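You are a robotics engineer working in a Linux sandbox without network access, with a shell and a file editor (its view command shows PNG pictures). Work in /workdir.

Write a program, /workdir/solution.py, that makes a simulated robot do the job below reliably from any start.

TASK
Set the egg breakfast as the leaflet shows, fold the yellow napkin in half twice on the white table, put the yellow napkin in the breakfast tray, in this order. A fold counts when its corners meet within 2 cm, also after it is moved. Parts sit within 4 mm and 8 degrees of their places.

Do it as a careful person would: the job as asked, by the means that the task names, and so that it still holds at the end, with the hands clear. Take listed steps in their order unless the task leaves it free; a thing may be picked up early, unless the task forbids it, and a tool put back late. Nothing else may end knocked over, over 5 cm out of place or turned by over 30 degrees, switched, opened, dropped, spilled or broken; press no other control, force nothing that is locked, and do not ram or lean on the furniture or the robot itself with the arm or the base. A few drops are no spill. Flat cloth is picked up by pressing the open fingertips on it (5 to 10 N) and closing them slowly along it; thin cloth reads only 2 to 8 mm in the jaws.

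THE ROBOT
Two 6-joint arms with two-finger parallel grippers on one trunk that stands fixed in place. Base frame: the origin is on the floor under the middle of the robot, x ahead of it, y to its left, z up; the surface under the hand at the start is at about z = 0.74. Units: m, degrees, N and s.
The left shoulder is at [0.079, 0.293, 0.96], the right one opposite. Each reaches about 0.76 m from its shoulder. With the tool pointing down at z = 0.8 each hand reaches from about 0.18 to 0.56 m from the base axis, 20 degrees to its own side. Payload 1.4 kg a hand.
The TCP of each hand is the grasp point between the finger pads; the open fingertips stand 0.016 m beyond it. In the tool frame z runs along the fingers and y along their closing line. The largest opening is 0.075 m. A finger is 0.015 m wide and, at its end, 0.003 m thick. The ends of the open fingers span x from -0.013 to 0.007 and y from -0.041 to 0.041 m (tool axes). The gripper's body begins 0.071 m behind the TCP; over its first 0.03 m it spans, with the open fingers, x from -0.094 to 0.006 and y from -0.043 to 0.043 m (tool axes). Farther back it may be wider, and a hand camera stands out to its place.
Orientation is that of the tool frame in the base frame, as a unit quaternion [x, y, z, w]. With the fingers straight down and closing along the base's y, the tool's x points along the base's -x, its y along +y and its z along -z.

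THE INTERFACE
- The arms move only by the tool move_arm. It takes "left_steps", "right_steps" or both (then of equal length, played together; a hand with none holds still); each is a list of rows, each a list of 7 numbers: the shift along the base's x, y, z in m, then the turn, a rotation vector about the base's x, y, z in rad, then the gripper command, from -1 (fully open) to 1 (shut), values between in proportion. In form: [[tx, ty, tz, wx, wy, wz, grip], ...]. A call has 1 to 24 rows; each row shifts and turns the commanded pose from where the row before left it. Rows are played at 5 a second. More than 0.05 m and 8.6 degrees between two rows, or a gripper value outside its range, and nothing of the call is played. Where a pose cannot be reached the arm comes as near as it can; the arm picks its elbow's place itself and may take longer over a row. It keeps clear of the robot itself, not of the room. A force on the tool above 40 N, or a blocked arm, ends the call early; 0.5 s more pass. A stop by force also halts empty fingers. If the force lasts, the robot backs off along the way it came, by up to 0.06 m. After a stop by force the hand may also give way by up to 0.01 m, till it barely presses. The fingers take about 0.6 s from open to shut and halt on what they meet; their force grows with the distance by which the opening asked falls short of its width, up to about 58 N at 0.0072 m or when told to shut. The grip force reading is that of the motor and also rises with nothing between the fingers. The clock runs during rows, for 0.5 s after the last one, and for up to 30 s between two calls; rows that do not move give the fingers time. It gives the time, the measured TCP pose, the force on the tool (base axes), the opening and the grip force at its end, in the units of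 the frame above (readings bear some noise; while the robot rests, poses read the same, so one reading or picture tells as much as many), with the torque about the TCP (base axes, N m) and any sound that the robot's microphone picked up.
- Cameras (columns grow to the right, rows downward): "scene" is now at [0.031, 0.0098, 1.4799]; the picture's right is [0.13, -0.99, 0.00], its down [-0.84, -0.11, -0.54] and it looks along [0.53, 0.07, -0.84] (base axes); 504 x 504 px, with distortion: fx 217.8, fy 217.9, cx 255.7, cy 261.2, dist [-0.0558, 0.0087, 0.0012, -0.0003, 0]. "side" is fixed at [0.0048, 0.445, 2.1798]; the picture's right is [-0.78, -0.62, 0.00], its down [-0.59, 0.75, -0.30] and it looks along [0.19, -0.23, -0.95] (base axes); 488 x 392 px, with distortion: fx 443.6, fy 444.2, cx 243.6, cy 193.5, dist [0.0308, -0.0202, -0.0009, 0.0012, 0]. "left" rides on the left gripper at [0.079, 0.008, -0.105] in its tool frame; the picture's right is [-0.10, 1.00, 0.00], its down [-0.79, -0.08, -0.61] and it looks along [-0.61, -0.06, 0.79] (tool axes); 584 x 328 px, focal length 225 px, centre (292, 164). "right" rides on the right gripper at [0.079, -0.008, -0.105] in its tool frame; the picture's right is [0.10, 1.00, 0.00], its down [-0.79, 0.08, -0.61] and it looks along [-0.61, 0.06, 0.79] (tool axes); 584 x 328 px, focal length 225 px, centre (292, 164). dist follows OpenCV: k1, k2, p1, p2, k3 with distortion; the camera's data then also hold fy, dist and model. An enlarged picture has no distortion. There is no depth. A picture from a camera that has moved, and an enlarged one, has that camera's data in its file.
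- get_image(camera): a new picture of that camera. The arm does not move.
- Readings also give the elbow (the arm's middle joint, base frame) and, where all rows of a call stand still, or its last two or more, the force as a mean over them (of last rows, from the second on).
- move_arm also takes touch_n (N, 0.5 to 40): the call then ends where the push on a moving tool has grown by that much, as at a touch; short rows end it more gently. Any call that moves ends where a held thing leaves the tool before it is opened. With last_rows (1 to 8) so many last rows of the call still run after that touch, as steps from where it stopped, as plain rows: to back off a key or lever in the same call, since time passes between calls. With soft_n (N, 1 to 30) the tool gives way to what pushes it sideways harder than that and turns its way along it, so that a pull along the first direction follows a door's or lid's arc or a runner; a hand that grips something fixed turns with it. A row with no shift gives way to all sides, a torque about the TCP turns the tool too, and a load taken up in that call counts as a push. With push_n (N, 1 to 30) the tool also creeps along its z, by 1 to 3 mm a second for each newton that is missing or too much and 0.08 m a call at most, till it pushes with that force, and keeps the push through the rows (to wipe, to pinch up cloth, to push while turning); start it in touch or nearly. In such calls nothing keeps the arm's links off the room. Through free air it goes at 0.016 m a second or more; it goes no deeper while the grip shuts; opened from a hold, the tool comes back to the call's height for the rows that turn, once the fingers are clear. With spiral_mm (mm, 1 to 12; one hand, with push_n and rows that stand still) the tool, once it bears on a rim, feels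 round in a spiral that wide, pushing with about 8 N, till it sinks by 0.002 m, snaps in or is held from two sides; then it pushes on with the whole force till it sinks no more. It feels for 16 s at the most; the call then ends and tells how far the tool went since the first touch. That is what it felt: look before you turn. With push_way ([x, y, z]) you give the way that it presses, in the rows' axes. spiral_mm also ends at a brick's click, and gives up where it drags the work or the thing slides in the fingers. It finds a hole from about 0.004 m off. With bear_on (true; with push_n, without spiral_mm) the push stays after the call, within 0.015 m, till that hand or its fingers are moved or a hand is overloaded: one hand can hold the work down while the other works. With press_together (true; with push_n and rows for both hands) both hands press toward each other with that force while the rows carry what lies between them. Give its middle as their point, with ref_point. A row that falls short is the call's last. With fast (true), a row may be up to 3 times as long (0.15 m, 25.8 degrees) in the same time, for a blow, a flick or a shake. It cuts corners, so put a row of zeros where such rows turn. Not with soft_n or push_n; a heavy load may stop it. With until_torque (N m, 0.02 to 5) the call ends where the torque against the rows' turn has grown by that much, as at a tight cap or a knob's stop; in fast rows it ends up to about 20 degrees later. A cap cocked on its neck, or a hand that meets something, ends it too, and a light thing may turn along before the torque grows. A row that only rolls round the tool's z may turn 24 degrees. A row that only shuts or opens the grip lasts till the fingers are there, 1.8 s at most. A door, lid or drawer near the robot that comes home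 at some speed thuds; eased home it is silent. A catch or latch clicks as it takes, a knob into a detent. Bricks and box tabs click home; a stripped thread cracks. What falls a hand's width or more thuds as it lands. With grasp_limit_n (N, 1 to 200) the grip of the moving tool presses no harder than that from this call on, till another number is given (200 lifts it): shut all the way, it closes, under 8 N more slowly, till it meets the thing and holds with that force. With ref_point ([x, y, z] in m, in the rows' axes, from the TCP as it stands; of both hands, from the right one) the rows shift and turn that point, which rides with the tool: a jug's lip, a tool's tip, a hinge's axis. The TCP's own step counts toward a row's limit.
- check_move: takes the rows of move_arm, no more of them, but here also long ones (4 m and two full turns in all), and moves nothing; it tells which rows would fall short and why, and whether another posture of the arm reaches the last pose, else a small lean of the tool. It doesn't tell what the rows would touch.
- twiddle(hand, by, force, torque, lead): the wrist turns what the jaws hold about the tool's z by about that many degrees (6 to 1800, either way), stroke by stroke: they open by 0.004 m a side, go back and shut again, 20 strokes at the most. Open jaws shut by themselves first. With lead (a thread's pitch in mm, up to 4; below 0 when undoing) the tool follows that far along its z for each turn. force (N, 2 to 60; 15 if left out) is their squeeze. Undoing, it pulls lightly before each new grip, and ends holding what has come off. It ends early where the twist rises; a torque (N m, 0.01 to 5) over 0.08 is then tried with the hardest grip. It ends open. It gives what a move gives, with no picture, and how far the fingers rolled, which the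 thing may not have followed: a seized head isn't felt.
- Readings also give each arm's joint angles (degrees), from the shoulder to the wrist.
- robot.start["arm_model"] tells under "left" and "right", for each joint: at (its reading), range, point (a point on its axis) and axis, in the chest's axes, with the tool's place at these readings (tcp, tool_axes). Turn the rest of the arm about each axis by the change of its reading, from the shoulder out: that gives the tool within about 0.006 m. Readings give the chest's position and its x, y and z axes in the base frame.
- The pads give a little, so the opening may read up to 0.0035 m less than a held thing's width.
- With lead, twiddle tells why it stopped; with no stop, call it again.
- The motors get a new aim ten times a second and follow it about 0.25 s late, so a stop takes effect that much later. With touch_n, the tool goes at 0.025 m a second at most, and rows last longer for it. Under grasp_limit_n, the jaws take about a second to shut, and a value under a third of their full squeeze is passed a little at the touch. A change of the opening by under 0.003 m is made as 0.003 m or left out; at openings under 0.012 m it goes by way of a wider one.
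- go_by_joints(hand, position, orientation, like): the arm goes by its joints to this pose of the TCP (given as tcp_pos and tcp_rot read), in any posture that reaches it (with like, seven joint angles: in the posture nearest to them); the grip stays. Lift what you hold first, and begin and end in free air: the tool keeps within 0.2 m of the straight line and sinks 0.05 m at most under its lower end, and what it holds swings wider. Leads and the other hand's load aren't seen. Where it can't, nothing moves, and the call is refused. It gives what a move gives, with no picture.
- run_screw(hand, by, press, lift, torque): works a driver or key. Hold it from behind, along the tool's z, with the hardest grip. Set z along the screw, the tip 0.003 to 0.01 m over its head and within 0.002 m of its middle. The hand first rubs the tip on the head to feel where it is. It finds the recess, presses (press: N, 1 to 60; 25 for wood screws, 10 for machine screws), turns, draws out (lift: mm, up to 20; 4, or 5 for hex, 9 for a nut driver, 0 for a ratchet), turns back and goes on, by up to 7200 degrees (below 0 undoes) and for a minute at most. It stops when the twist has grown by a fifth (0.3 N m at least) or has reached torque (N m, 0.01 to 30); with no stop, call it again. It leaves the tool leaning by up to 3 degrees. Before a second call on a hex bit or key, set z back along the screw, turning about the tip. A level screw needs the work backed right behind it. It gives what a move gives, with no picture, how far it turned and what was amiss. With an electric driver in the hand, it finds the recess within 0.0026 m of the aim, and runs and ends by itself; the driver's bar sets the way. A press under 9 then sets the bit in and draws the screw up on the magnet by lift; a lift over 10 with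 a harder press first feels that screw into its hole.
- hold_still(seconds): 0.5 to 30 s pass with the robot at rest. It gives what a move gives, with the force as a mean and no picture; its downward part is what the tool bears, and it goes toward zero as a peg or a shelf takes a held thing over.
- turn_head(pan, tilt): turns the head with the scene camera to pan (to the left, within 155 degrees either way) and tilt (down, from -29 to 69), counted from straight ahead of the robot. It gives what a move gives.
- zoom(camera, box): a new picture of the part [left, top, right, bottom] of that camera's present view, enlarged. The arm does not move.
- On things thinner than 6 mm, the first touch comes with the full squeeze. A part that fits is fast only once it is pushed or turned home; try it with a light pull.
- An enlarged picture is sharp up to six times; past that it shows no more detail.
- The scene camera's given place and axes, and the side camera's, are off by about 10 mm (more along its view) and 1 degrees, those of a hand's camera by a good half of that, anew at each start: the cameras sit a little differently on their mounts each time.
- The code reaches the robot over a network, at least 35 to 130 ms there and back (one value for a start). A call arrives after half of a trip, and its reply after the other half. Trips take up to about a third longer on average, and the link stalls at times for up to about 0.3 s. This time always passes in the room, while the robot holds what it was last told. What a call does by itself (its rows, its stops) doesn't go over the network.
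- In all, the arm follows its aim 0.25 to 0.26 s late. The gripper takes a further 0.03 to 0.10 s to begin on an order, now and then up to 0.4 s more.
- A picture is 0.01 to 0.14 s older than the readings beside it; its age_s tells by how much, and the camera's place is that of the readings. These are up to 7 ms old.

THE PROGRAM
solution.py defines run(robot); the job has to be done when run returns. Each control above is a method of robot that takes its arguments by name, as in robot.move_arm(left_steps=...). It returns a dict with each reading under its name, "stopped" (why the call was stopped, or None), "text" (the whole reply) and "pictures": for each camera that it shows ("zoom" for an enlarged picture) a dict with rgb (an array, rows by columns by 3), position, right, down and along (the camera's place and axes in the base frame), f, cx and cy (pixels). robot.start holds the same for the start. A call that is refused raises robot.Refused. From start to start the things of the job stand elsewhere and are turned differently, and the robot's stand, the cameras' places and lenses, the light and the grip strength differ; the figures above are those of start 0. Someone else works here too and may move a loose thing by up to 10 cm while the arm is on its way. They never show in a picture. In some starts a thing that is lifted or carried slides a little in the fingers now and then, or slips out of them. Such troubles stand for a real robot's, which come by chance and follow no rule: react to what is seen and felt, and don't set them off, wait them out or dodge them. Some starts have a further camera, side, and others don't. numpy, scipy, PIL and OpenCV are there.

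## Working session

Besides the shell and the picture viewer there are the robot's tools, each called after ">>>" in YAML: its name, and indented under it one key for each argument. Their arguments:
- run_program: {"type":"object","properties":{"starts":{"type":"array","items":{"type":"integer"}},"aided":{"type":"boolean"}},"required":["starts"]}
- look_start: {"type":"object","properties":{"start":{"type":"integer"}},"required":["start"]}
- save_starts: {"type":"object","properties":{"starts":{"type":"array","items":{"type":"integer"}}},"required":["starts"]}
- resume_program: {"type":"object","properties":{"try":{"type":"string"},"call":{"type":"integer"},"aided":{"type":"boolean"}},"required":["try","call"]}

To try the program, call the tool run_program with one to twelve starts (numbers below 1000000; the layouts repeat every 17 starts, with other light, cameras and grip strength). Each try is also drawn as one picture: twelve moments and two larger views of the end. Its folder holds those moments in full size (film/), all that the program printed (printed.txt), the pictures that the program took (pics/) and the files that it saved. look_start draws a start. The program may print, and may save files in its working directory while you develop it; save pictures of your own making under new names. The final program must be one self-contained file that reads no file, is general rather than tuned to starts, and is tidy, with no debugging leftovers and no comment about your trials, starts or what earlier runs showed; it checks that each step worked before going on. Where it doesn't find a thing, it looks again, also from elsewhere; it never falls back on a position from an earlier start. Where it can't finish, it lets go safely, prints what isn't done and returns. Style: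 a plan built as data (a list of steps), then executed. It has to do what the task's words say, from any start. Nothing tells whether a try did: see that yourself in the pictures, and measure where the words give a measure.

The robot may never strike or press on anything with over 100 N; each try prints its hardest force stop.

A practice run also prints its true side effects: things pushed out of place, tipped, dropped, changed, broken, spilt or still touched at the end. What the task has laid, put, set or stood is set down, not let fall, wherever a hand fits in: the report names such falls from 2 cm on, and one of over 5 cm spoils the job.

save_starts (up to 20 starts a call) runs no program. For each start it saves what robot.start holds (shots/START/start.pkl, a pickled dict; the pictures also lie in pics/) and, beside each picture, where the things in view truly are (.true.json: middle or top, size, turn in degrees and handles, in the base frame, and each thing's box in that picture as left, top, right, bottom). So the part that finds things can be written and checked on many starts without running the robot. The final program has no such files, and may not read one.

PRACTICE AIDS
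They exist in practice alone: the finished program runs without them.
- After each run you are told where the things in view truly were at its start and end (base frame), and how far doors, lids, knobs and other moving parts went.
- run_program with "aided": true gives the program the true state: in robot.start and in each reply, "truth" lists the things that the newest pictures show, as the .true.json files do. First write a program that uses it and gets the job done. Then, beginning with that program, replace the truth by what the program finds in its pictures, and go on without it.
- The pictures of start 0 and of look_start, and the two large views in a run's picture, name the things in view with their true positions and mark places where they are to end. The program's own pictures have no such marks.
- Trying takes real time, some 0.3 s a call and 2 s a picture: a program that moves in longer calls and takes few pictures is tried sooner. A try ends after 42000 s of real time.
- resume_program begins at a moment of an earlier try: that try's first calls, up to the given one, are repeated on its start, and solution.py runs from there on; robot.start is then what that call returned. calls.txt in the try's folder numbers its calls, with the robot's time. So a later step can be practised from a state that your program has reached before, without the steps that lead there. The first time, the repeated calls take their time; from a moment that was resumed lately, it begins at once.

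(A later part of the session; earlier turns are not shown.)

```bash
cd /workdir; cat src/p1_math.py src/p2_vision.py
```

```text
"""Sets the egg breakfast, folds the napkin twice and lays it in the tray.

Everything is found by fitting the outlines of known shapes to camera pictures.  Poses are 4 x 4
matrices in the base frame; lengths are metres and angles radians, unless a name says degrees.
"""
import cv2
import numpy as np
from scipy.ndimage import maximum_filter, uniform_filter1d
from scipy.spatial.transform import Rotation

MM = 1e-3
DEG = np.pi / 180
TABLE = 0.74
X, Y, Z = np.eye(3)


class Trouble(Exception):
    """A step didn't go as planned."""


# ---------------------------------------------------------------- geometry

def unit(v):
    v = np.asarray(v, float)
    return v / (np.linalg.norm(v, axis=-1, keepdims=True) + 1e-12)


def norm(v):
    return float(np.linalg.norm(v))


def wrap(angle):
    return (angle + np.pi) % (2 * np.pi) - np.pi


def heading(v):
    return float(np.arctan2(v[1], v[0]))


def rot(vector):
    return cv2.Rodrigues(np.asarray(vector, float))[0]


def rotvec(matrix):
    return Rotation.from_matrix(matrix[:3, :3]).as_rotvec()


def pose(position=(0, 0, 0), rotation=None):
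    T = np.eye(4)
    T[:3, 3] = position
    if rotation is not None:
        T[:3, :3] = rotation
    return T


def inv(T):
    return pose(-T[:3, :3].T @ T[:3, 3], T[:3, :3].T)


def apply(T, points):
    return np.asarray(points) @ T[:3, :3].T + T[:3, 3]


def shifted(T, by):
    return pose(T[:3, 3] + by, T[:3, :3])


def nudge(x, pivot):
    """The motion that turns by x[3:] about the pivot and then shifts by x[:3]."""
    R = rot(x[3:])
    return pose(pivot + x[:3] - R @ pivot, R)


def motion(T, pivot):
    """The inverse of nudge."""
    return np.r_[apply(T, pivot) - pivot, rotvec(T)]


def blend(A, B, share):
    return nudge(share * motion(B @ inv(A), A[:3, 3]), A[:3, 3]) @ A


def spread(shift, turn):
    """The covariance of a pose from its standard deviations."""
    return np.diag(np.r_[np.ones(3) * shift, np.ones(3) * turn] ** 2)


def pointing(yaw, tilt=0.0, lean=0.0):
    """A tool rotation: fingers down, tipped towards the heading yaw by tilt and to its left by lean."""
    return rot(yaw * Z) @ rot(lean * X) @ rot(-tilt * Y) @ np.diag([-1.0, 1.0, -1.0])


def segment(a, b, n):
    """Points along a straight edge, each with the step to the next."""
    a, b = np.asarray(a, float), np.asarray(b, float)
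    return np.c_[a + (np.arange(n)[:, None] + 0.5) / n * (b - a), np.tile((b - a) / n, (n, 1))]


def circle(centre, radius, n):
    """Points and steps round a level circle, anticlockwise."""
    a = np.arange(n) * 2 * np.pi / n
    c, s = np.cos(a), np.sin(a)
    return np.c_[centre + radius * np.c_[c, s, 0 * a], a[1] * radius * np.c_[-s, c, 0 * a]]


def backwards(edges):
    return edges * [1, 1, 1, -1, -1, -1]



def box(x0, x1, y0, y1, z0=TABLE, z1=TABLE):
    return np.array([[x, y, z] for x in (x0, x1) for y in (y0, y1) for z in (z0, z1)])


def outside(points, low, high):
    """The signed distances of points from a box."""
    d = np.maximum(low - points, points - high)
    return np.linalg.norm(np.maximum(d, 0), axis=-1) + np.minimum(d.max(-1), 0)

# ---------------------------------------------------------------- pictures and outline fitting

class Picture:
    """An undistorted picture.  Its channels are log brightness, log red/blue and log red/green."""

    def __init__(self, data):
        self.rgb = data['rgb']
        self.size = np.array(self.rgb.shape[1::-1])
        self.pose = self.placed(data)
        self.f, self.centre = data['f'], np.array([data['cx'], data['cy']]) - 0.5
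        log = np.log(cv2.GaussianBlur(self.rgb.astype(np.float32), (0, 0), 0.7) + 12)
        self.channels = np.dstack([log.mean(2), log[..., 0] - log[..., 2], log[..., 0] - log[..., 1]])
        self.blocked = np.zeros(self.rgb.shape[:2], np.uint8)

    @staticmethod
    def placed(data):
        """The camera's pose as the robot gives it."""
        axes = np.array([data['right'], data['down'], data['along']]).T
        return pose(data['position'], Rotation.from_matrix(axes).as_matrix())

    @property
    def eye(self):
        return self.pose[:3, 3]

    def depth(self, points):
        return (points - self.eye) @ self.pose[:3, 2]

    def project(self, points):
        C = (points - self.eye) @ self.pose[:3, :3]
        return C[..., :2] / np.maximum(C[..., 2:], 1e-3) * self.f + self.centre

    def onto(self, pixels, z):
        """Where the pixels' rays meet the level plane at height z."""
        flat = (np.asarray(pixels, float) - self.centre) / self.f
        rays = flat @ self.pose[:3, :2].T + self.pose[:3, 2]
        return self.eye + rays * ((z - self.eye[2]) / rays[..., 2:])

    def shows(self, pixels, border=3):
        inside = ((pixels > border) & (pixels < self.size - 1 - border)).all(-1)
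        at = np.clip(pixels, 0, self.size - 1).astype(int)
        return inside & (self.blocked[at[..., 1], at[..., 0]] == 0)

    def block(self, points, grow=2):
        """Rules out the part of the picture that a convex body covers."""
        points = points[self.depth(points) > 0.01]
        if len(points) > 2:
            hull = cv2.convexHull(np.clip(self.project(points), -3e4, 3e4).astype(np.int32))
            cv2.fillConvexPoly(self.blocked, hull, 1)
            cv2.polylines(self.blocked, [hull], True, 1, 2 * int(grow) + 1)


def sample(image, pixels):
    pixels = pixels.astype(np.float32)
    return cv2.remap(image, pixels[..., 0], pixels[..., 1], cv2.INTER_LINEAR, borderMode=cv2.BORDER_REPLICATE)


# Edges run so that the body is on their left as the camera sees it.  An edge detector gets the steps
# of the channels across an edge, from the body outwards, and tells how much each looks like its edge.

def any_edge(step):
    return (step[..., 0] / 0.035) ** 2 + (step[..., 1] / 0.03) ** 2


def lit_edge(step):
    return (np.minimum(step[..., 0], -0.3 * step[..., 0]) / 0.03) ** 2


def dark_edge(step):
    return (np.maximum(step[..., 0], 0) / 0.08) ** 2


def gated(step, colour_change):
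    """Edges count as far as the colour changes across them in the expected way."""
    return np.clip(5 * uniform_filter1d(colour_change, 5, axis=-1), 0, 1) ** 2 * any_edge(step)


def wood_edge(step):
    return gated(step, (0.17 * step[..., 1] - step[..., 2]) / 0.11)


def blue_edge(step):
    return gated(step, step[..., 1] / 0.3)


def warm_edge(step):
    return gated(step, -step[..., 1] / 0.3)


class Edges:
    """Model edges laid over one picture, with the edge strength found along each one's normal."""

    def __init__(self, picture, T, edges, detector, reach):
        points = apply(T, edges[:, :3])
        pixels = picture.project(points)
        seen = picture.shows(pixels) & (picture.depth(points) > 0.02)
        self.picture, self.points, self.pixels = picture, points[seen], pixels[seen]
        self.count = int(seen.sum())
        if self.count:
            step = 10 * (picture.project(self.points + 0.1 * edges[seen, 3:] @ T[:3, :3].T) - self.pixels)
            along, self.share = unit(step), np.minimum(np.linalg.norm(step, axis=1) / 5, 1)
            self.normal = np.c_[-along[:, 1], along[:, 0]]
            stops = np.arange(-reach - 0.5, reach + 1)
            across = self.pixels[:, None] + stops[:, None] * self.normal[:, None]
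            values = sum(sample(picture.channels, across + k * along[:, None]) for k in (-1.5, 0, 1.5)) / 3
            self.offsets = stops[1:] - 0.5
            self.strength = detector(np.diff(values, axis=1)) * picture.shows(across[:, 1:], 1)

    def pull(self, x, pivot, width):
        """Normal equations that draw the edges, moved by x, to the picture's edges nearby."""
        picture, points = self.picture, apply(nudge(x, pivot), self.points)
        pixels = picture.project(points)
        offset = ((pixels - self.pixels) * self.normal).sum(1)
        weights = self.strength * np.exp(-0.5 * ((self.offsets - offset[:, None]) / width) ** 2)
        total = weights.sum(1)
        miss = weights @ self.offsets / (total + 1e-12) - offset
        trust = self.share * total / (total + 1) / (1 + (2 * miss / width) ** 2)
        inward = -((pixels - picture.centre) * self.normal).sum(1)
        gradient = np.c_[picture.f * self.normal, inward] @ picture.pose[:3, :3].T / picture.depth(points)[:, None]
        J = np.c_[gradient, np.cross(points - pivot - x[:3], gradient)]
        return J.T @ (J * trust[:, None]), J.T @ (trust * miss), trust.sum()


class Fit:
    """A shape's pose, refined from T by its edges in some pictures.

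    The covariance is that of a motion about the pivot.  The search starts `within` so many metres of
    the model's edges.  support is the share of the visible model edges that the pictures bear out.
    """

    def __init__(self, shape, pictures, T, covariance, within, pivot=None):
        self.pivot = T[:3, 3] if pivot is None else pivot
        prior, x = np.linalg.inv(covariance), np.zeros(6)
        self.information, self.support, self.count = np.zeros((6, 6)), 0.0, 0
        scales = [p.f / max(float(p.depth(T[:3, 3])), 0.1) for p in pictures]
        width = within / 2
        while True:
            widths = [max(width * scale, 1.2) for scale in scales]
            now = nudge(x, self.pivot) @ T
            sets = [(Edges(p, now, edges, detector, int(2.5 * w + 2)), w) for p, w in zip(pictures, widths)
                    for edges, detector in shape.edges(apply(inv(now), p.eye), p.f)]
            sets = [(edges, w) for edges, w in sets if edges.count]
            if not sets:
                break
            start, pivot_now = x.copy(), self.pivot + x[:3]
            for _ in range(5):
                pulls = [(edges.pull(x - start, pivot_now, w), 1 / w ** 2) for edges, w in sets]
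                self.information = sum(p[0] * weight for p, weight in pulls)
                drive = sum(p[1] * weight for p, weight in pulls)
                x = x + np.linalg.solve(self.information + prior, drive - prior @ x)
            self.count = sum(edges.share.sum() for edges, _ in sets)
            self.support = sum(p[2] for p, _ in pulls) / self.count
            if max(widths) <= 1.2:
                break
            width /= 2
        self.x, self.pose = x, nudge(x, self.pivot) @ T
        self.covariance = np.linalg.inv(self.information + prior)
        self.strain = float(x @ prior @ x)
```

```bash
cd /workdir; cat src/p3_shapes.py src/p4_robot.py
```

```text
# ---------------------------------------------------------------- the shapes of the things

def facing(edges, eye, up=Z):
    """Turns edges of a face round if the camera sees that face from behind."""
    return edges if (eye - edges[0, :3]) @ up > 0 else backwards(edges)


def rectangle(x0, x1, y0, y1, z, step):
    corners = np.array([[x0, y0, z], [x1, y0, z], [x1, y1, z], [x0, y1, z]])
    return [segment(a, b, max(2, int(norm(b - a) / step))) for a, b in zip(corners, np.roll(corners, -1, 0))]


class Tray:
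    """The breakfast tray: y runs towards its row of rings, and z from its underside."""
    HALF, HEIGHT, FLOOR, WALL = np.array([120, 172]) * MM, 22 * MM, 6 * MM, 8 * MM
    RING_Y, RING_TOP, RING_WALL, ROUND = 133.8 * MM, 12 * MM, 4 * MM, 2 * MM
    RINGS = [(-84 * MM, 19.7 * MM), (-27 * MM, 16.7 * MM), (27 * MM, 16.7 * MM), (84 * MM, 19.7 * MM)]
    REST_X, REST_Y, REST_SEAT, REST_TOP = 22 * MM, 80 * MM, 14 * MM, 19 * MM
    DIVIDER, DIVIDER_TOP = (50 * MM, 56 * MM), 14 * MM
    BED = np.array([0, -57, 6]) * MM

    def distances(self, points):
        """How far points lie from the tray's walls, and over its floor."""
        out = (np.abs(points[:, :2]) - self.HALF).max(1)
        wall = np.hypot(np.maximum(np.abs(out + self.WALL / 2) - self.WALL / 2, 0), np.maximum(points[:, 2] - self.HEIGHT, 0))
        return wall, np.where(out < 0, points[:, 2] - np.where(points[:, 1] > self.DIVIDER[0], self.DIVIDER_TOP, self.FLOOR), 1)

    def edges(self, eye, f):
        (w, l), outline = self.HALF, []
        for side in rectangle(-w, w, -l, l, 0, 6 * MM):
            out = unit(np.cross(side[0, 3:], Z))
            beyond = (eye - side[0, :3]) @ out
            if beyond < 0:
                grazed = unit((eye[2] - self.HEIGHT) * out - beyond * Z)
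                side[:, :3] += self.HEIGHT * Z + self.ROUND * (grazed - out - Z)
            outline.append(side[1:-1])
        tops = []
        for x, radius in self.RINGS:
            centre = np.array([x, self.RING_Y, self.RING_TOP])
            tops += [circle(centre, radius + self.RING_WALL, 40), backwards(circle(centre, radius, 36))]
        tops = np.vstack(tops)
        rays = eye - tops[:, :3]
        at_rim = tops[:, :3] + rays * (self.HEIGHT - self.RING_TOP) / rays[:, 2:]
        in_sight = (np.abs(at_rim[:, :2]) < self.HALF - self.WALL - MM).all(1)
        resolved = f * self.RING_WALL * rays[:, 2] / (rays ** 2).sum(1) > 2.2
        return [(np.vstack(outline), wood_edge), (tops[in_sight & resolved], lit_edge)]


class Turned:
    """A body of revolution about z, given by the radii and heights (mm) of its profile from the foot up."""

    def __init__(self, profile, detector, lines=(), smooth=False):
        self.r, self.h = np.array(profile, float).T * MM
        self.radius, self.height, self.detector, self.lines = self.r.max(), self.h[-1], detector, lines
        lengths = np.r_[0, np.cumsum(np.hypot(np.diff(self.r), np.diff(self.h)))]
        s = np.linspace(0, lengths[-1], 1 + int(lengths[-1] / (1.5 * MM)))
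        r, h = np.interp(s, lengths, self.r), np.interp(s, lengths, self.h)
        self.side = np.c_[r[1:] + r[:-1], h[1:] + h[:-1]] / 2, unit(np.c_[np.diff(h), -np.diff(r)])
        self.rims = [] if smooth else [circle(h * Z, r, 60) for r, h in zip(self.r, self.h) if r > 0.45 * self.radius]
        self.surface = np.vstack([circle(h * Z, r, 16)[:, :3] for r, h in zip(r[::3], h[::3])] +
                                 [circle(self.height * Z, self.r[-1], 16)[:, :3]])

    def distance(self, points):
        """Roughly how far the points lie outside the body."""
        z = points[..., 2]
        out = np.hypot(points[..., 0], points[..., 1]) - np.interp(z, self.h, self.r)
        over = np.maximum(-z, z - self.height)
        return np.where((out > 0) & (over > 0), np.hypot(out, over), np.maximum(out, over))

    def clear(self, edges, eye, steps):
        rays = unit(edges[:, :3] - eye)
        return self.distance(edges[:, None, :3] + steps[:, None] * rays[:, None]).min(1) > -0.12 * MM

    def outline(self, eye):
        (r, h), (nr, nh) = self.side[0].T, self.side[1].T
        cosine = (r - nh * (eye[2] - h) / np.maximum(nr, 1e-3)) / max(np.hypot(eye[0], eye[1]), 1e-6)
        r, h, nr, nh, cosine = (v[np.abs(cosine) < 1] for v in (r, h, nr, nh, cosine))
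        found = []
        for sign in (-1, 1):
            angle = heading(eye) + sign * np.arccos(cosine)
            out = np.c_[np.cos(angle), np.sin(angle), 0 * angle]
            points = out * r[:, None] + h[:, None] * Z
            found.append(np.c_[points, 1.5 * MM * unit(np.cross(eye - points, out * nr[:, None] + nh[:, None] * Z))])
        found += [facing(rim, eye) for rim in self.rims]
        found = np.vstack(found)
        steps = np.array([0.7, 1.5, 3, 6, 10, 15, 21, 28, 36]) * MM
        return found[self.clear(found, eye, np.r_[-steps, steps])]

    def edges(self, eye, f):
        sets = [(self.outline(eye), self.detector)]
        for r, h in self.lines:
            line = circle(h * MM * Z, r * MM, 48)
            sets.append((line[self.clear(line, eye, -np.array([1, 3, 8, 20]) * MM)], any_edge))
        return sets


class Egg(Turned):
    def __init__(self, detector, waist=24.5, power=2.0):
        a = np.linspace(-np.pi / 2, np.pi / 2, 61)
        h = 28.5 * (1 + np.sin(a))
        r = np.cos(a) * (1 - 0.15 * np.sin(a))
        super().__init__(np.c_[21 * r / r.max(), h], detector, smooth=True)

    def outline(self, eye):
        """Points spread evenly round the outline, found as the hull of the surface seen from the eye."""
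        view = unit(eye - self.height / 2 * Z)
        across = unit(np.cross(view, Z + 1e-3 * X))
        angles = np.arange(64) * np.pi / 32
        ways = np.cos(angles)[:, None] * across + np.sin(angles)[:, None] * np.cross(view, across)
        normals = unit(ways + view * self.radius / norm(eye - self.height / 2 * Z))
        level = np.hypot(normals[:, 0], normals[:, 1])
        k = (level[:, None] * self.r + normals[:, 2:] * self.h).argmax(1)
        points = np.c_[unit(normals[:, :2]) * self.r[k, None], self.h[k]]
        return np.c_[points, 2.3 * MM * unit(np.cross(eye - points, normals))]


TRAY = Tray()
CUP = Turned([(19, 0), (19, 5), (7.5, 10), (7.5, 15), (22.7, 31), (23.5, 40.5), (22.3, 42)], blue_edge, [(19.7, 42)])
SHAKER = [(15.5, 0), (16, 0.7), (16, 49), (12, 55), (6, 56)]
SALT, PEPPER = Turned(SHAKER, any_edge, [(16, 44)]), Turned(SHAKER, any_edge, [(16, 44)])
BROWN_EGG, WHITE_EGG = Egg(any_edge), Egg(any_edge)


class Fingers:
    """The outline of the fingers as the hand's own camera sees it, in the tool frame."""
    BACK = np.array([[6, 2.66, 15.5], [5.4, 7.58, -9.8], [5.6, 22.03, -45]]) * MM
    HULL = np.array([[7, 0, 16], [7, 3, 16], [-5, 0, 16], [-13, 0, 8], [-42, 0, -20], [7, 7.6, -10]]) * MM
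    ROOT = np.array([[7, 0, -10], [7, 7.6, -10], [-32, 0, -10], [7, 23, -45], [7, 25, -70], [7, -40, -70],
                     [-94, 0, -60], [-94, 23, -70], [-42, 0, -20]]) * MM

    def __init__(self, gap):
        self.gap = gap

    def both(self, points):
        return [(points + self.gap / 2 * Y) * [1, side, 1] for side in (-1, 1)]

    def edges(self, eye, f):
        found = []
        for side, (tip, knee, root) in zip((-1, 1), self.both(self.BACK)):
            end = np.array([6 * MM, side * (self.gap / 2 + 1.5 * MM), 16 * MM])
            edges = np.vstack([segment(root, knee, 18)[3:-1], segment(knee, tip, 10)[1:-1],
                               segment(end + side * 0.5 * MM * Y, end - side * 0.5 * MM * Y, 3)])
            found.append(edges if side > 0 else backwards(edges))
        return [(np.vstack(found), dark_edge)]


# ---------------------------------------------------------------- the robot

OPEN = 75 * MM
TIP = 16 * MM * Z


class Arm:
    """One arm's kinematics and readings, and the aim that its soft joints need to reach a pose."""
    UPPER, FORE, WRIST, HAND = 0.264, np.array([0.245, 0, 0.06]), 0.074, np.array([0.044, 0, 0.1664])
    FLANGE = np.array([[0, 0, 1.0], [0, 1, 0], [-1, 0, 0]])
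    LOW, HIGH = np.radians([[-140, -85, 24, -86, -86, -115], [140, 114, 165, 86, 86, 115]])
    FRICTION = np.radians([0.3, 0.85, 0.6, 0.5, 0.35, 0.4])
    STIFFNESS = np.array([80, 80, 80, 10, 10, 10])
    SHELL = MM * np.array([[-44, 0, -125, 38], [86, -8, -114, 17], [60, -8, -110, 8], [35, -8, -105, 8]] +
                          [[x, y, -91, 20] for x in (-12, -44, -76) for y in (-36, 0, 36)])
    FINGER = MM * np.array([[5, 1.5, 14, 2], [-3, 1.5, 14, 2], [4, 3, 3, 3.5], [-12, 3, 4, 3.5], [2, 4, -10, 5],
                            [-12, 4, -10, 5], [-26, 4, -10, 5], [-1, 8, -26, 8], [-22, 8, -26, 8], [-42, 7, -27, 7],
                            [-5, 12, -48, 12], [-32, 12, -48, 12], [-62, 11, -49, 11], [-80, 11, -62, 11]])
    BACKLASH = np.radians([0.18, 0, 0, 0.05, 0.07, 0.1])

    def __init__(self, side, start):
        self.side, self.sign = side, 1 if side == 'left' else -1
        self.base = np.array(start['chest position']) + [0.06, 0.3 * self.sign, 0]
        self.errors = np.zeros(15)
        self.read(start)
        self.aim, self.goal, self.way, self.opening = self.forward(self.q), self.q, np.zeros(6), OPEN
        self.push = np.zeros(3)
        self.lag = np.c_[np.zeros(6), self.FRICTION]
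        self.doubt = np.array([np.diag([f, f / 4]) ** 2 for f in self.FRICTION])
        self.mount = inv(self.aim) @ Picture.placed(start['pictures'][side])

    def read(self, reply):
        turn = Rotation.from_quat(reply[self.side + '_tcp_rot']).as_matrix()
        self.q = self.inverse(pose(reply[self.side + '_tcp_pos'], turn))
        self.gap = reply[self.side + '_finger_gap']
        self.force = np.array(reply[self.side + '_wrist_force'])

    def links(self, q):
        """The places of the elbow, of the wrist's two joints and of its motor, and the tool's pose."""
        plane = rot(q[0] * Z)
        elbow = self.base + plane @ (0.02 * X + self.UPPER * rot(q[1] * Y) @ Z)
        knuckle = elbow + plane @ rot((q[1] + q[2] - np.pi / 2) * Y) @ self.FORE
        hand = plane @ rot((q[1] + q[2] + q[3] - np.pi / 2) * Y)
        wrist = knuckle + self.WRIST * hand[:, 0]
        R = hand @ rot(q[4] * Z) @ rot(q[5] * X) @ self.FLANGE
        return elbow, knuckle, wrist, wrist + 0.065 * hand[:, 2], pose(wrist + R @ self.HAND, R)

    def forward(self, q):
        return self.links(q)[-1]

    def spheres(self, T, opening):
        """Centres and radii of spheres that make up the arm with its tool at T, the fingers last."""
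        elbow, knuckle, wrist, motor, _ = self.links(self.inverse(T))
        shares = np.linspace(0, 1, 7)[:, None]
        crook = elbow + 0.3 * rot(0.5 * unit(np.cross(knuckle - elbow, elbow - self.base))) @ (knuckle - elbow)
        links = np.vstack([self.base + shares * (elbow - self.base), crook + shares * (knuckle - crook), wrist, motor])
        radii = np.array([60, 45, 40, 40, 40, 48, 55, 52, 46, 40, 40, 40, 42, 44, 42, 44]) * MM
        hand = np.vstack([self.SHELL * [1, -self.sign, 1, 1]] +
                         [(self.FINGER + [0, opening / 2, 0, 0]) * [1, side, 1, 1] for side in (-1, 1)])
        return np.vstack([links, apply(T, hand[:, :3])]), np.r_[radii, hand[:, 3]]

    def guard(self, T):
        """How far the arm stays from the room that the robot keeps free round its deck, mast and shoulder."""
        centres, radii = self.spheres(T, OPEN)
        radii[[13, 17]] += 10 * MM
        radii[-2 * len(self.FINGER):] += 12 * MM
        centres, radii = centres[9:], radii[9:]
        deck = outside(centres, [-1, -0.427, 0.788], [0.16, 0.427, 0.848])
        mast = np.hypot(centres[:, 0] + 0.038, centres[:, 1]) - 0.02
        shoulder = np.linalg.norm(np.maximum(centres - self.base, [-1, -1, 0]), axis=1) - 0.056
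        return float((np.min([deck, mast, shoulder], axis=0) - radii).min())

    def inverse(self, T):
        """The joint angles for a pose; beyond the arm's reach the elbow is under its limit."""
        wrist = apply(T, -self.HAND) - self.base
        swing = heading(wrist)
        M = rot(-swing * Z) @ T[:3, :3] @ self.FLANGE.T
        pitch = np.arctan2(-M[2, 0], M[0, 0])
        out = np.hypot(wrist[0], wrist[1]) - 0.02 - self.WRIST * np.cos(pitch)
        up = wrist[2] + self.WRIST * np.sin(pitch)
        fore = norm(self.FORE)
        cosine = (out ** 2 + up ** 2 - self.UPPER ** 2 - fore ** 2) / (2 * self.UPPER * fore)
        bend = np.arccos(max(cosine, -1)) if cosine < 1 else -np.sqrt(2 * cosine - 2)
        shoulder = np.arctan2(out, up) - np.arctan2(fore * np.sin(bend), self.UPPER + fore * np.cos(bend))
        elbow = bend + np.arctan2(self.FORE[2], self.FORE[0])
        return np.array([swing, shoulder, elbow, wrap(pitch + np.pi / 2 - shoulder - elbow),
                         np.arcsin(np.clip(M[1, 0], -1, 1)), np.arctan2(-M[1, 2], M[1, 1])])

    def slip(self, q, errors):
        """How far the links stand from the motors' angles: by a fixed offset and by their weight."""
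        upper, fore, hand = np.sin(q[1]), np.sin(q[1] + q[2] - 0.24), np.sin(q[1] + q[2] + q[3])
        return errors[:6] + np.r_[0, errors[6:9] * [upper + 0.6 * fore, fore + 0.4 * hand, hand], 0, 0]

    def true(self, q, errors):
        """Where the tool truly is at these motor angles, given the errors of the joints and the base."""
        return nudge(errors[9:], self.base) @ self.forward(q + self.slip(q, errors) - self.way * self.BACKLASH)

    @property
    def pose(self):
        return self.true(self.q, self.errors)

    @property
    def target(self):
        """The true pose that the tool was last sent to."""
        return self.true(self.goal, self.errors)

    def joints(self, T):
        """The motor angles that bring the tool truly to a pose."""
        q = self.inverse(inv(nudge(self.errors[9:], self.base)) @ T)
        return q - self.slip(q - self.errors[:6], self.errors) + self.way * self.BACKLASH

    def margin(self, T):
        """How far the joints stay from their limits at a pose; below zero it is out of reach."""
        q = self.joints(T)
        return float(np.minimum(q - self.LOW, self.HIGH - q).min())

    def line(self, T, speed=0.12, start=None):
        """Poses, one for each row, that ease along the straight line to T."""
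        start = self.target if start is None else start
        step = motion(T @ inv(start), start[:3, 3])
        return [blend(start, T, s) for s in eased(max(norm(step[:3]), 0.25 * norm(step[3:])), speed)]

    def sweep(self, T, speed=0.18, rise=0.0):
        """Poses that ease to T by an even turn of all joints, with the shoulder raised on the way."""
        a, b = self.inverse(self.target), self.inverse(T)
        length = max(norm(T[:3, 3] - self.target[:3, 3]), np.abs((b - a) * [0.45, 0.4, 0.35, 0.25, 0.25, 0.25]).max())
        return [self.forward(a + s * (b - a) - rise * (1 - (2 * s - 1) ** 4) * np.eye(6)[1])
                for s in eased(length + 0.6 * rise, speed)]

    def aim_at(self, T):
        """The pose to command: each joint is aimed past its goal by as much as it trails."""
        step = self.joints(T) - self.goal
        self.way = np.where(np.abs(step) > 0.04 * DEG, np.sign(step), self.way)
        self.goal = np.where(np.abs(step) > 0.04 * DEG, self.joints(T), self.goal)
        return self.forward(self.goal + self.lag[:, 0] + self.way * self.lag[:, 1] + self.give(self.goal))

    def give(self, q):
        """How far the joints give way when the fingertips exert the push."""
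        if not self.push.any():
            return np.zeros(6)
        tips = np.array([apply(self.forward(q + step), TIP) for step in 1e-5 * np.eye(7, 6)])
        return (tips[:6] - tips[6]) / 1e-5 @ self.push / self.STIFFNESS

    def learn(self, before):
        """Updates the joints' lags after a free move from the angles `before`."""
        trailing = self.inverse(self.aim) - self.q
        travel = norm(self.q - before)
        for j, way in enumerate(self.way):
            self.doubt[j] += np.diag([0.3, 0.15]) ** 2 * self.FRICTION[j] ** 2 * (0.05 + min(travel, 1))
            h = np.array([1, way])
            noise = 0.06 * DEG if way else self.FRICTION[j]
            gain = self.doubt[j] @ h / (h @ self.doubt[j] @ h + noise ** 2)
            self.lag[j] += gain * (trailing[j] - h @ self.lag[j])
            self.doubt[j] -= np.outer(gain, h @ self.doubt[j])
        self.lag[:, 1] = np.clip(self.lag[:, 1], 0.3 * self.FRICTION, 2.5 * self.FRICTION)

    def lose_track(self):
        """Guesses the command after the robot has changed it by itself."""
        self.goal = self.q
        self.aim = self.forward(self.q + self.way * self.lag[:, 1])
        self.lag[:, 0] = 0
        self.doubt[:, 0, 0] += (2 * self.FRICTION) ** 2


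def eased(length, speed):
    """The shares of a way that are done after each row, with a soft start and end."""
    n = max(1, int(np.ceil(5 * length / speed + min(2.0, length / (3 * MM)) - 1)))
    rates = np.minimum(np.minimum(np.arange(n) + 1, n - np.arange(n)), 2.5)
    return np.cumsum(rates) / rates.sum()


def grip_command(opening):
    return float(np.clip(1 - 2 * opening / OPEN, -1, 1))


class Body:
    """Both arms and the cameras."""

    def __init__(self, robot):
        self.robot = robot
        self.left, self.right = self.arms = [Arm(side, robot.start) for side in ('left', 'right')]
        self.lenses = dict(robot.start['pictures'])

    def call(self, control, **arguments):
        reply = getattr(self.robot, control)(**arguments)
        for arm in self.arms:
            arm.read(reply)
        return reply

    def play(self, aims, openings=None, **options):
        """Commands the aims, a list of poses for each arm, row by row.  Returns the last reply."""
        rows = {arm: [] for arm in aims}
        for k in range(max(map(len, aims.values()))):
            steps = {}
            for arm, path in aims.items():
                aim = path[min(k, len(path) - 1)]
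                steps[arm], arm.aim = motion(aim @ inv(arm.aim), arm.aim[:3, 3]), aim
                if openings and arm in openings:
                    arm.opening = openings[arm][min(k, len(openings[arm]) - 1)]
            parts = 1 + int(max(max(norm(s[:3]) / 0.049, norm(s[3:]) / (8.4 * DEG)) for s in steps.values()))
            for arm, step in steps.items():
                rows[arm] += [[*(step / parts).tolist(), grip_command(arm.opening)]] * parts
        count = len(next(iter(rows.values())))
        size = int(np.ceil(count / np.ceil(count / 24)))
        for k in range(0, count, size):
            reply = self.call('move_arm', **{arm.side + '_steps': r[k:k + size] for arm, r in rows.items()}, **options)
            short = "robot's body" in reply['text']
            if reply['stopped'] or short:
                break
        if reply['stopped'] or short:
            for arm in aims:
                arm.lose_track()
        if short:
            raise Trouble('an arm came too near the robot itself')
        return reply

    def move(self, paths, openings=None, rest=0, free=True, **options):
        """Takes the tools along true poses.  Only a move through free air teaches the joints' lags."""
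        before = {arm: arm.q for arm in paths}
        for arm, path in paths.items():
            if arm.margin(path[-1]) < -1.5 * DEG:
                raise Trouble(f'the {arm.side} arm cannot reach there')
        aims = {arm: [arm.aim_at(T) for T in path + path[-1:] * rest] for arm, path in paths.items()}
        reply = self.play(aims, openings, **options)
        if reply['stopped'] and free:
            raise Trouble('a move was stopped: ' + str(reply['stopped']))
        for arm in paths:
            if free:
                arm.learn(before[arm])
        return reply

    def settle(self, targets, within=0.6 * MM, tries=4):
        """Corrects the tools until they rest at their targets."""
        for _ in range(tries):
            off = {arm: T for arm, T in targets.items() if norm(arm.pose[:3, 3] - T[:3, 3]) > within}
            if not off:
                break
            for arm in off:
                arm.goal = arm.q
            self.move({arm: [T] for arm, T in off.items()}, rest=1)

    def grip(self, arm, opening, rows=1, **options):
        """Changes the opening evenly over so many rows."""
        openings = np.linspace(min(arm.opening, OPEN), opening, rows + 1)[1:]
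        return self.play({arm: [arm.aim] * rows}, {arm: openings}, **options)

    def picture(self, camera, box=None):
        """The camera's whole picture, or an enlarged part of it."""
        if box is None:
            return Picture(self.robot.get_image(camera=camera)['pictures'][camera])
        return Picture(self.robot.zoom(camera=camera, box=[int(round(v)) for v in box])['pictures']['zoom'])
```

```bash
cd /workdir; cat src/p5_belief.py src/p7_cell.py src/dev.py src/x_cloth.py
```

```text
# ---------------------------------------------------------------- calibration

class Belief:
    """A Kalman filter over the tray's pose and the errors of the cameras' mounts and of the arms."""
    SCENE, TRAY = slice(0, 6), slice(6, 9)
    JOINTS, MOUNT = {'left': slice(9, 24), 'right': slice(30, 45)}, {'left': slice(24, 30), 'right': slice(45, 51)}

    def __init__(self, body):
        self.body = body
        joints, sag = np.radians([0.8, 1, 1, 2, 2, 2]), np.radians([0.4, 0.6, 0.3])
        base, mount = np.r_[[4 * MM] * 3, [0.3 * DEG] * 3], np.r_[3 * MM, 3 * MM, 6 * MM, [0.35 * DEG] * 3]
        scene = np.r_[7 * MM, 7 * MM, 15 * MM, [0.8 * DEG] * 3]
        self.P = np.diag(np.r_[scene, np.zeros(3), np.tile(np.r_[joints, sag, base, mount], 2)] ** 2)
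        self.x = np.zeros(len(self.P))

    @property
    def tray(self):
        return self.tray_at(self.x)

    def tray_at(self, x):
        east, north, turn = x[self.TRAY]
        return pose([east, north, TABLE], rot(turn * Z))

    def put_tray(self, T, shift=8 * MM, turn=3 * DEG):
        """Forgets where the tray was, and takes T as the new guess."""
        self.x[self.TRAY] = T[0, 3], T[1, 3], heading(T[:, 0])
        self.P[self.TRAY], self.P[:, self.TRAY] = 0, 0
        self.P[self.TRAY, self.TRAY] = np.diag([shift, shift, turn]) ** 2

    def mount(self, arm, x):
        return arm.mount @ nudge(x[self.MOUNT[arm.side]], np.zeros(3))

    def camera(self, arm, x):
        """The true pose of an arm's camera or, with no arm, of the scene camera."""
        if arm is None:
            return Picture.placed(self.body.lenses['scene']) @ nudge(x[self.SCENE], np.zeros(3))
        return arm.true(arm.q, x[self.JOINTS[arm.side]]) @ self.mount(arm, x)

    def look(self, arm=None, around=None):
        """A picture with its true pose: the whole view, or one enlarged to hold the points `around`."""
        name = arm.side if arm else 'scene'
        lens, camera = self.body.lenses[name], self.camera(arm, self.x)
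        picture = self.body.picture(name, None if around is None else frame(lens, apply(inv(camera), around)))
        if arm:
            arm.q = arm.inverse(picture.pose @ inv(arm.mount))
        picture.pose = self.camera(arm, self.x)
        if arm:
            fingers = Fingers(arm.gap)
            for part in fingers.both(fingers.HULL) + fingers.both(fingers.ROOT):
                picture.block(apply(arm.pose, part), 4 * picture.f / lens['f'])
        return picture

    def observe(self, pictures, shape, relative, slack, within, pivot=None, least=0.3):
        """Fits a shape whose pose in the camera's frame is relative(x), and learns from a good fit."""
        camera = pictures[0].pose
        T = camera @ relative(self.x)
        pivot = T[:3, 3] if pivot is None else pivot
        steps = 1e-5 * np.eye(len(self.x))
        H = np.array([motion(camera @ relative(self.x + step) @ inv(T), pivot) for step in steps]).T / 1e-5
        S = H @ self.P @ H.T + slack
        fit = Fit(shape, pictures, T, S, within, pivot)
        if fit.support < least or fit.count < 20 or fit.strain > 60:
            return None
        gain = self.P @ H.T @ np.linalg.inv(S)
        self.x += gain @ fit.x
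        self.P -= gain @ (S - fit.covariance) @ gain.T
        for arm in self.body.arms:
            arm.errors = self.x[self.JOINTS[arm.side]].copy()
        return fit

    def see_tray(self, arm, pictures, within):
        """Learns from pictures of the tray, and corrects their poses by it."""
        slack = spread(1.2 * MM, 0.25 * DEG) if arm else spread(0.6 * MM, 0.15 * DEG)
        fit = self.observe(pictures, TRAY, lambda x: inv(self.camera(arm, x)) @ self.tray_at(x), slack, within)
        if fit:
            for picture in pictures:
                picture.pose = self.tray @ inv(fit.pose) @ picture.pose
        return fit

    def see_fingers(self, arm, picture):
        """Learns from the fingers' outline how the hand's camera is mounted."""
        blocked, picture.blocked = picture.blocked, np.zeros_like(picture.blocked)
        fit = self.observe([picture], Fingers(arm.gap), lambda x: inv(self.mount(arm, x)),
                           spread(0.3 * MM, 0.1 * DEG), 8 * MM)
        picture.pose, picture.blocked = self.camera(arm, self.x), blocked
        return fit


def frame(lens, points):
    """The box of a camera's picture, in its own proportions, that holds points of the camera's frame."""
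    size = np.array(lens['rgb'].shape[1::-1], float)
    pixels = points[:, :2] / np.maximum(points[:, 2:], 0.02) * lens['f'] + [lens['cx'], lens['cy']]
    low, high = np.clip(pixels.min(0), 0, size), np.clip(pixels.max(0), 0, size)
    half = size * max(((high - low) / size).max(), 1 / 6) / 2
    middle = np.clip((low + high) / 2, half, size - half)
    return np.r_[middle - half, middle + half]

# ---------------------------------------------------------------- the work cell

SAFE = TABLE + 0.14


class Thing:
    """A shape at a pose."""

    def __init__(self, shape, T):
        self.shape, self.pose = shape, T

    def distance(self, points):
        return self.shape.distance(apply(inv(self.pose), points))


class Cell:
    """The robot together with what it knows of itself and of the tray."""

    def __init__(self, robot):
        self.body = Body(robot)
        self.belief = Belief(self.body)
        self.things = []
        self.near, self.left = 0.0, 1.0

    def clearance(self, arm, T, opening, without=(), touching=False):
        """How far an arm with its tool at T stays from the table, the tray and the things.

        With `touching`, the fingers may touch the table and the tray's floor.
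        """
        centres, radii = arm.spheres(T, opening)
        wall, floor = TRAY.distances(apply(inv(self.belief.tray), centres))
        floor = np.minimum(floor, outside(centres, [self.near, -2, 0], [2, self.left, TABLE]))
        if touching:
            floor[-2 * len(arm.FINGER):] = 1
        gaps = [wall, floor] + [thing.distance(centres) for thing in self.things if thing not in without]
        return float((np.min(gaps, axis=0) - radii).min())

    def apart(self, poses, opening=OPEN):
        """How far the arms stay from each other; one with no pose given stays where it is."""
        (a, ra), (b, rb) = (arm.spheres(poses[arm] if arm in poses else arm.target, opening) for arm in self.body.arms)
        return float((np.linalg.norm(a[:, None] - b, axis=2) - ra[:, None] - rb).min())

    def travel(self, targets, openings=None, load=0.0, speed=0.18):
        """Swings tools to their targets, as high as it takes to pass all else with a load that long."""
        paths = {}
        for arm, T in targets.items():
            if arm.margin(T) < 0:
                raise Trouble(f'the {arm.side} arm cannot reach there')

            def room(P):
                return min(self.clearance(arm, shifted(P, -load * Z), OPEN), arm.guard(P), self.apart({arm: P}))

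            wanted = min(30 * MM, room(arm.target) - MM, room(T) - MM)
            options = [arm.sweep(T, speed, rise * DEG) for rise in (0, 6, 13, 22, 35)]
            paths[arm] = max(options, key=lambda path: min(wanted, *map(room, path)))
        return self.body.move(paths, openings and {arm: [opening] for arm, opening in openings.items()}, rest=1)

    def park(self, *arms):
        """Swings arms to the sides, out of the scene camera's view of the table."""
        self.travel({arm: arm.forward(np.radians([72 * arm.sign, 14, 82, 80, 0, 0])) for arm in arms}, speed=0.22)

    def tray_view(self, arm, turn, tilt, lean, distance):
        """A reachable pose, clear of the table, from which the hand's camera has the tray in view."""
        centre = self.belief.tray[:3, 3]
        outward = unit((centre - arm.base) * [1, 1, 0])
        R = pointing(heading(outward) + turn * DEG, tilt * DEG, lean * DEG)
        position = centre - R @ (arm.mount[:3, 3] + distance * unit([-0.35, 0, 1]))
        position[2] = max(position[2], SAFE)
        for back in np.arange(0, 0.4, 0.02):
            T = pose(position - back * outward, R)
            if arm.margin(T) > 4 * DEG:
                return T
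        return None

    def calibrate(self, arm, views):
        body, belief, good = self.body, self.belief, 0
        for view in views:
            T = self.tray_view(arm, *view)
            if T is None:
                continue
            self.travel({arm: T})
            picture = belief.look(arm)
            belief.see_fingers(arm, picture)
            fit = belief.see_tray(arm, [picture], 40 * MM if good == 0 else 15 * MM)
            good += fit is not None
        return good

# ---- development only
import pickle, time, traceback, base64, zlib
np.set_printoptions(precision=2,suppress=True,linewidth=220,legacy='1.25')
def strip(r):
    return {a:(b if a!='pictures' else {c:{x:y for x,y in d.items() if x!='rgb'} for c,d in b.items()}) for a,b in r.items() if a!='text'}
class Recorder:
    def __init__(s,robot):
        s.robot=robot; s.start=robot.start; s.Refused=robot.Refused; s.log=[('start',{},strip(robot.start))]; s.truth={}; s.lines=[]; s.t=0; s.t0=time.time(); s.note(robot.start)
    def note(s,r):
        s.t=r.get('t',s.t)
        if 'truth' in r:
            s.seen=r['truth']
            for n in {t['name'] for t in r['truth']}: s.truth[n]=[t for t in r['truth'] if t['name']==n]
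    def __getattr__(s,name):
        def call(**k):
            r=getattr(s.robot,name)(**k); s.log.append((name,k,dict(strip(r),text=r.get('text','')[:3000]))); s.note(r)
            odd=[l for l in r.get('text','').split('\n') if l.strip() and not l.startswith(('t:','left_','right_','chest','head','truth','picture','zoom','scene')) and 'joints allow' not in l]
            if odd and name not in ('zoom','get_image'): s.say('!!',name,' | '.join(odd)[:300])
            return r
        return call
    def say(s,*a): s.lines.append(f'[{len(s.log)-1} t={s.t:.0f} r={time.time()-s.t0:.0f}] '+' '.join(map(str,a)))
def recorded(fn):
    def run(robot):
        rec=Recorder(robot)
        try: fn(rec)
        except Exception: print(traceback.format_exc()[-1500:])
        finally: pickle.dump(rec.log,open('log.pkl','wb')); pickle.dump(rec.__dict__.get('data'),open('data.pkl','wb')); open('log.txt','w').write('\n'.join(rec.lines)+'\n')
    return run
def mm(v): return np.round(np.asarray(v)*1000,1)
def true_pose(t): return pose([t['centre'][0],t['centre'][1],TABLE],rot(t['yaw']*DEG*Z))
SIG={0: [0.46, -0.02], 1: [0.444, -0.028], 2: [0.522, -0.155], 3: [0.502, -0.083], 4: [0.393, -0.063], 5: [0.479, -0.115], 6: [0.467, -0.162], 7: [0.455, -0.119], 8: [0.491, -0.028], 9: [0.526, -0.123], 10: [0.525, -0.217], 11: [0.406, -0.057], 12: [0.461, -0.113], 13: [0.41, -0.108], 14: [0.477, -0.071], 15: [0.404, -0.137], 16: [0.495, -0.242]}
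def layout(robot):
    c=np.array(robot.truth['breakfast tray'][0]['centre'][:2]); return min(SIG,key=lambda i:norm(c-SIG[i]))
VIEWS=[(0,10,0,.42),(35,10,-15,.38),(-30,25,10,.34)]
def setup(robot,sides):
    c=Cell(robot); body=c.body; b=c.belief
    T=true_pose(robot.truth['breakfast tray'][0]); b.put_tray(T); c.park(*body.arms)
    p=b.look(None,apply(T,box(-.145,.145,-.2,.2,0,.02)))
    b.put_tray(T,1*MM,.4*DEG)
    f=b.see_tray(None,[p],30*MM)
    for a in body.arms[::-1]:
        if a.side in sides:
            c.calibrate(a,VIEWS)
            if a.side=='right': c.park(a)
    return c
def corners(robot): return np.array(robot.truth['yellow napkin'][0]['own_corners'])
def shot(c,label='',around=None):
    robot=c.body.robot; K=corners(robot); y=c.belief.tray[1,3]
    c.belief.look(None,box(.2,.68,y+.08,y+.56) if around is None else around)
    t=robot.truth['yellow napkin'][0]
    robot.say(label,mm(corners(robot)).astype(int).tolist(),t.get('top_z'),t.get('lies_open'))
def st(arm): return f'z{mm(arm.pose[2,3]-TABLE)} F{arm.force[2]} g{mm(arm.gap)}'
def pairs(K): return 'd01 %d d23 %d d03 %d d12 %d'%tuple(1000*norm(K[i,:2]-K[j,:2]) for i,j in ((0,1),(2,3),(0,3),(1,2)))
def level(h): return np.array([np.cos(h),np.sin(h),0])
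def virtual(c):
    for (x,r),sh in zip(TRAY.RINGS,(CUP,SALT,PEPPER,CUP)):
        T=c.belief.tray@pose([x,TRAY.RING_Y,TRAY.FLOOR]); c.things.append(Thing(sh,T))
        if sh is CUP: c.things.append(Thing(BROWN_EGG,shifted(T,.019*Z)))
def hand(k):
    R=pointing(*k[3:]); return pose(k[:3]-R@np.array([np.clip(k[4]/.3,0,1)*6*MM,0,16*MM]),R)
def poses(ks): return {a:hand(k) for a,k in ks.items()}
def stance(c,wish,opening,flat=False,start=None):
    arms=list(wish)
    def make(x): return {a:np.r_[wish[a][:4],x[2*i:2*i+2]] for i,a in enumerate(arms)}
    x0=np.concatenate([wish[a][4:] for a in arms])
    def parts(x):
        Ts=poses(make(x))
        return min(a.margin(shifted(T,.02*Z*flat)) for a,T in Ts.items()),min(c.clearance(a,T,opening,touching=True) for a,T in Ts.items()),c.apart(Ts,opening)
    def cost(x):
        Ts=poses(make(x)); v=((x-x0)**2).sum()/.5**2+(max(0,50*MM-c.apart(Ts,opening))/(10*MM))**2
        for a,T in Ts.items(): v+=(max(0,8*DEG-a.margin(shifted(T,.02*Z*flat)))/(2.5*DEG))**2+(max(0,12*MM-min(a.guard(T),c.clearance(a,T,opening,touching=True)))/(4*MM))**2
        return v
    x=x0.copy() if start is None else np.concatenate([start[a][4:] for a in arms]); best=cost(x); step=12*DEG
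    ways=np.eye(len(x))[::2 if flat else 1]
    while step>1*DEG:
        for d in np.vstack([ways,-ways]):
            v=cost(x+step*d)
            if v<best-1e-4: x,best=x+step*d,v; break
        else: step/=2
    c.why=parts(x),best
    return make(x)
def route(c,first,wishes,opening=4*MM):
    ks=[first]; worst=np.ones(3)
    for w in wishes: ks.append(stance(c,w,opening,start=ks[-1])); worst=np.minimum(worst,c.why[0])
    c.worst=f'margin {worst[0]/DEG:.0f} clear {worst[1]*1000:.0f} apart {worst[2]*1000:.0f}'
    return ks
def through(ks,speed):
    keys={a:np.array([k[a] for k in ks]) for a in ks[0]}
    d=np.max([np.maximum(np.linalg.norm(np.diff(k[:,:3],axis=0),axis=1),.14*np.linalg.norm(np.diff(k[:,3:],axis=0),axis=1)) for k in keys.values()],axis=0)
    s=np.r_[0,np.cumsum(d+1e-6)]; e=eased(s[-1],speed)*s[-1]
    return {a:[hand(r) for r in np.array([np.interp(e,s,c) for c in k.T]).T] for a,k in keys.items()}
def go(c,first,wishes,speed=.08,label='go',rest=0,opening=4*MM):
    ks=route(c,first,wishes,opening); paths=through(ks,speed)
    m=min(a.margin(T) for a,P in paths.items() for T in P)
    r=c.body.move(paths,free=False,rest=rest)
    c.body.robot.say(label,c.worst,f'{m/DEG:.0f}',[(st(a),mm(a.pose[:3,3]-paths[a][-1][:3,3]).round().astype(int).tolist(),(ks[-1][a][4:]/DEG).round().astype(int).tolist()) for a in paths])
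    if r['stopped']: raise Trouble('stopped')
    return ks[-1]
def pair(c,M,z,h,half,tilts=(0,0),leans=(0,0)):
    return {a:np.r_[M[:2]+s*half*level(h)[:2],TABLE+z,h-np.pi*f,t,l*(1-2*f)] for a,s,t,l,f in zip(c.body.arms,(1,-1),tilts,leans,(half<.11,0))}
def moved(ks,by): return {a:k+np.r_[by,0,0,0] for a,k in ks.items()}
def press(body,Ts,force):
    aims={}
    for a,T in Ts.items():
        a.push=np.zeros(3); aims[a]=[a.aim_at(P) for P in a.line(T,.035)]
        for k in (.33,.66,1,1,1): a.push=-k*force*Z; aims[a].append(a.aim_at(T))
    return body.play(aims)
def unload(body,Ts,by):
    for a in Ts: a.push=np.zeros(3)
    body.move({a:[shifted(T,by*Z)]*2 for a,T in Ts.items()},free=False)
def close(body,arms,to,step=7*MM):
    o=min(a.opening for a in arms); n=max(1,int(round(abs(o-to)/step)))+2*(to==0)
    body.play({a:[shifted(a.aim,(-1)**k*.0002*Y*(k<n-1)) for k in range(n)] for a in arms},{a:np.linspace(o,to,n+1-2*(to==0))[1:] for a in arms})
def pinch(c,ks,force=8,stages=(.055,),opening=OPEN,look=False):
    body=c.body; robot=body.robot; ks=stance(c,ks,opening,True); Ts=poses(ks); why=c.why
    above=stance(c,moved(ks,.06*Z),opening)
    c.travel(poses(above),{a:opening for a in ks})
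    low=moved(ks,.016*Z); body.move(through([above,low],.07),rest=1); body.settle(poses(low),1.5*MM,2)
    rep=lambda n:robot.say(n,[(st(a),mm(a.pose[:2,3]-T[:2,3]).round().astype(int).tolist()) for a,T in Ts.items()])
    robot.say('stance',[round(k[4]/DEG) for k in ks.values()],mm(why[0][1:]),round(why[0][0]/DEG))
    press(body,Ts,4); rep('touched')
    Ts={a:shifted(T,(a.pose[2,3]-T[2,3])*Z) for a,T in Ts.items()}
    for to in (*stages,0):
        unload(body,Ts,4*MM); press(body,Ts,force); close(body,ks,to); rep(f'closed {to}')
        if look:
            for a in Ts: c.belief.look(a,apply(a.pose,box(-.03,.03,-.05,.05,-.01,.016)))
    for a in Ts: a.push=np.zeros(3); a.touch=Ts[a][2,3]-hand(ks[a])[2,3]
    return {a:k+np.r_[0,0,a.touch,0,0,0] for a,k in ks.items()}
def let_go(c,k,way,by=.05):
    c.body.play({a:[a.aim]*2 for a in k},{a:[14*MM] for a in k})
    return go(c,k,[moved(k,by*way),moved(k,by*way+.04*Z),moved(k,by*way+.09*Z)],.06,'let go',opening=14*MM)
def lift_and_lay(c,k,end,h2,way,leans,shots,hang=.14,widen=0,drag=.03,floor=0.):
    L,R=c.body.arms; M=(k[L][:3]+k[R][:3])/2; e=k[L][:3]-k[R][:3]; h=heading(e); half=norm(e[:2])/2+widen
    dz=lambda w:{a:v+np.r_[0,0,a.touch,0,0,0] for a,v in w.items()}
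    tilts=[k[a][4] for a in (L,R)]; s=-np.sign(way@level(h2+np.pi/2)); leans=s*np.array(leans)*DEG; top=hang+.015+floor
    S=end-(hang+drag)*way
    W=[pair(c,M,z,h,half,tilts) for z in (.04,.1,top)]+[pair(c,M+(S-M)*f,top,h+(h2-h)*f,half,tilts,leans*f) for f in np.linspace(0,1,7)[1:]]
    k=go(c,k,map(dz,W),label='lifted',rest=2); shots('lifted')
    W=[pair(c,S+(hang+.005)*f*way,top+(floor+.012-top)*f,h2,half,tilts,leans) for f in (.25,.5,.75,1)]+[pair(c,end,floor+.009,h2,half,tilts,leans)]
    k=go(c,k,map(dz,W),label='laid'); shots('laid')
    return k
def tips(c,a,r=.05): return apply(a.pose,box(-.03,.03,-r,r,-.02,.016))
def eyes(c,arms,r=.05):
    for a in arms: c.belief.look(a,tips(c,a,r) if r else None)
def k3(robot): return mm(corners(robot)-[0,0,TABLE]).round().astype(int).tolist()
def offs(K): return ' '.join(f'{i}{j}:{mm(K[i]-K[j]).round().astype(int).tolist()}' for i,j in ((0,3),(1,2),(0,1),(3,2)) if norm(K[i]-K[j])<.12)
def slide(c,a,p,q,yaw,force=4):
    body=c.body; k={a:np.r_[p[:2],TABLE,yaw,0,0]}; k=stance(c,k,4*MM); above=stance(c,moved(k,.05*Z),4*MM,start=k)
    c.travel(poses(above),{a:0.}); low=moved(k,.014*Z); body.move(through([above,low],.07),rest=1); body.settle(poses(low),1.*MM,2)
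    T=hand(k[a]); T=shifted(T,getattr(a,'touch',0)*Z); press(body,{a:T},force); s0=st(a); p0=a.pose[:3,3]
    U=shifted(T,np.r_[(q-p)[:2],0]); body.play({a:[a.aim_at(P) for P in a.line(U,.03,start=T)+[U,U]]})
    body.robot.say('slid',s0,st(a),'wanted',mm((q-p)[:2]),'got',mm((a.pose[:3,3]-p0)[:2]))
    a.push=np.zeros(3); U=shifted(T,np.r_[(a.pose[:3,3]-T[:3,3])[:2],0]); body.move({a:[shifted(U,z*Z) for z in (.003,.008,.02,.04,.06)]},free=False)
```

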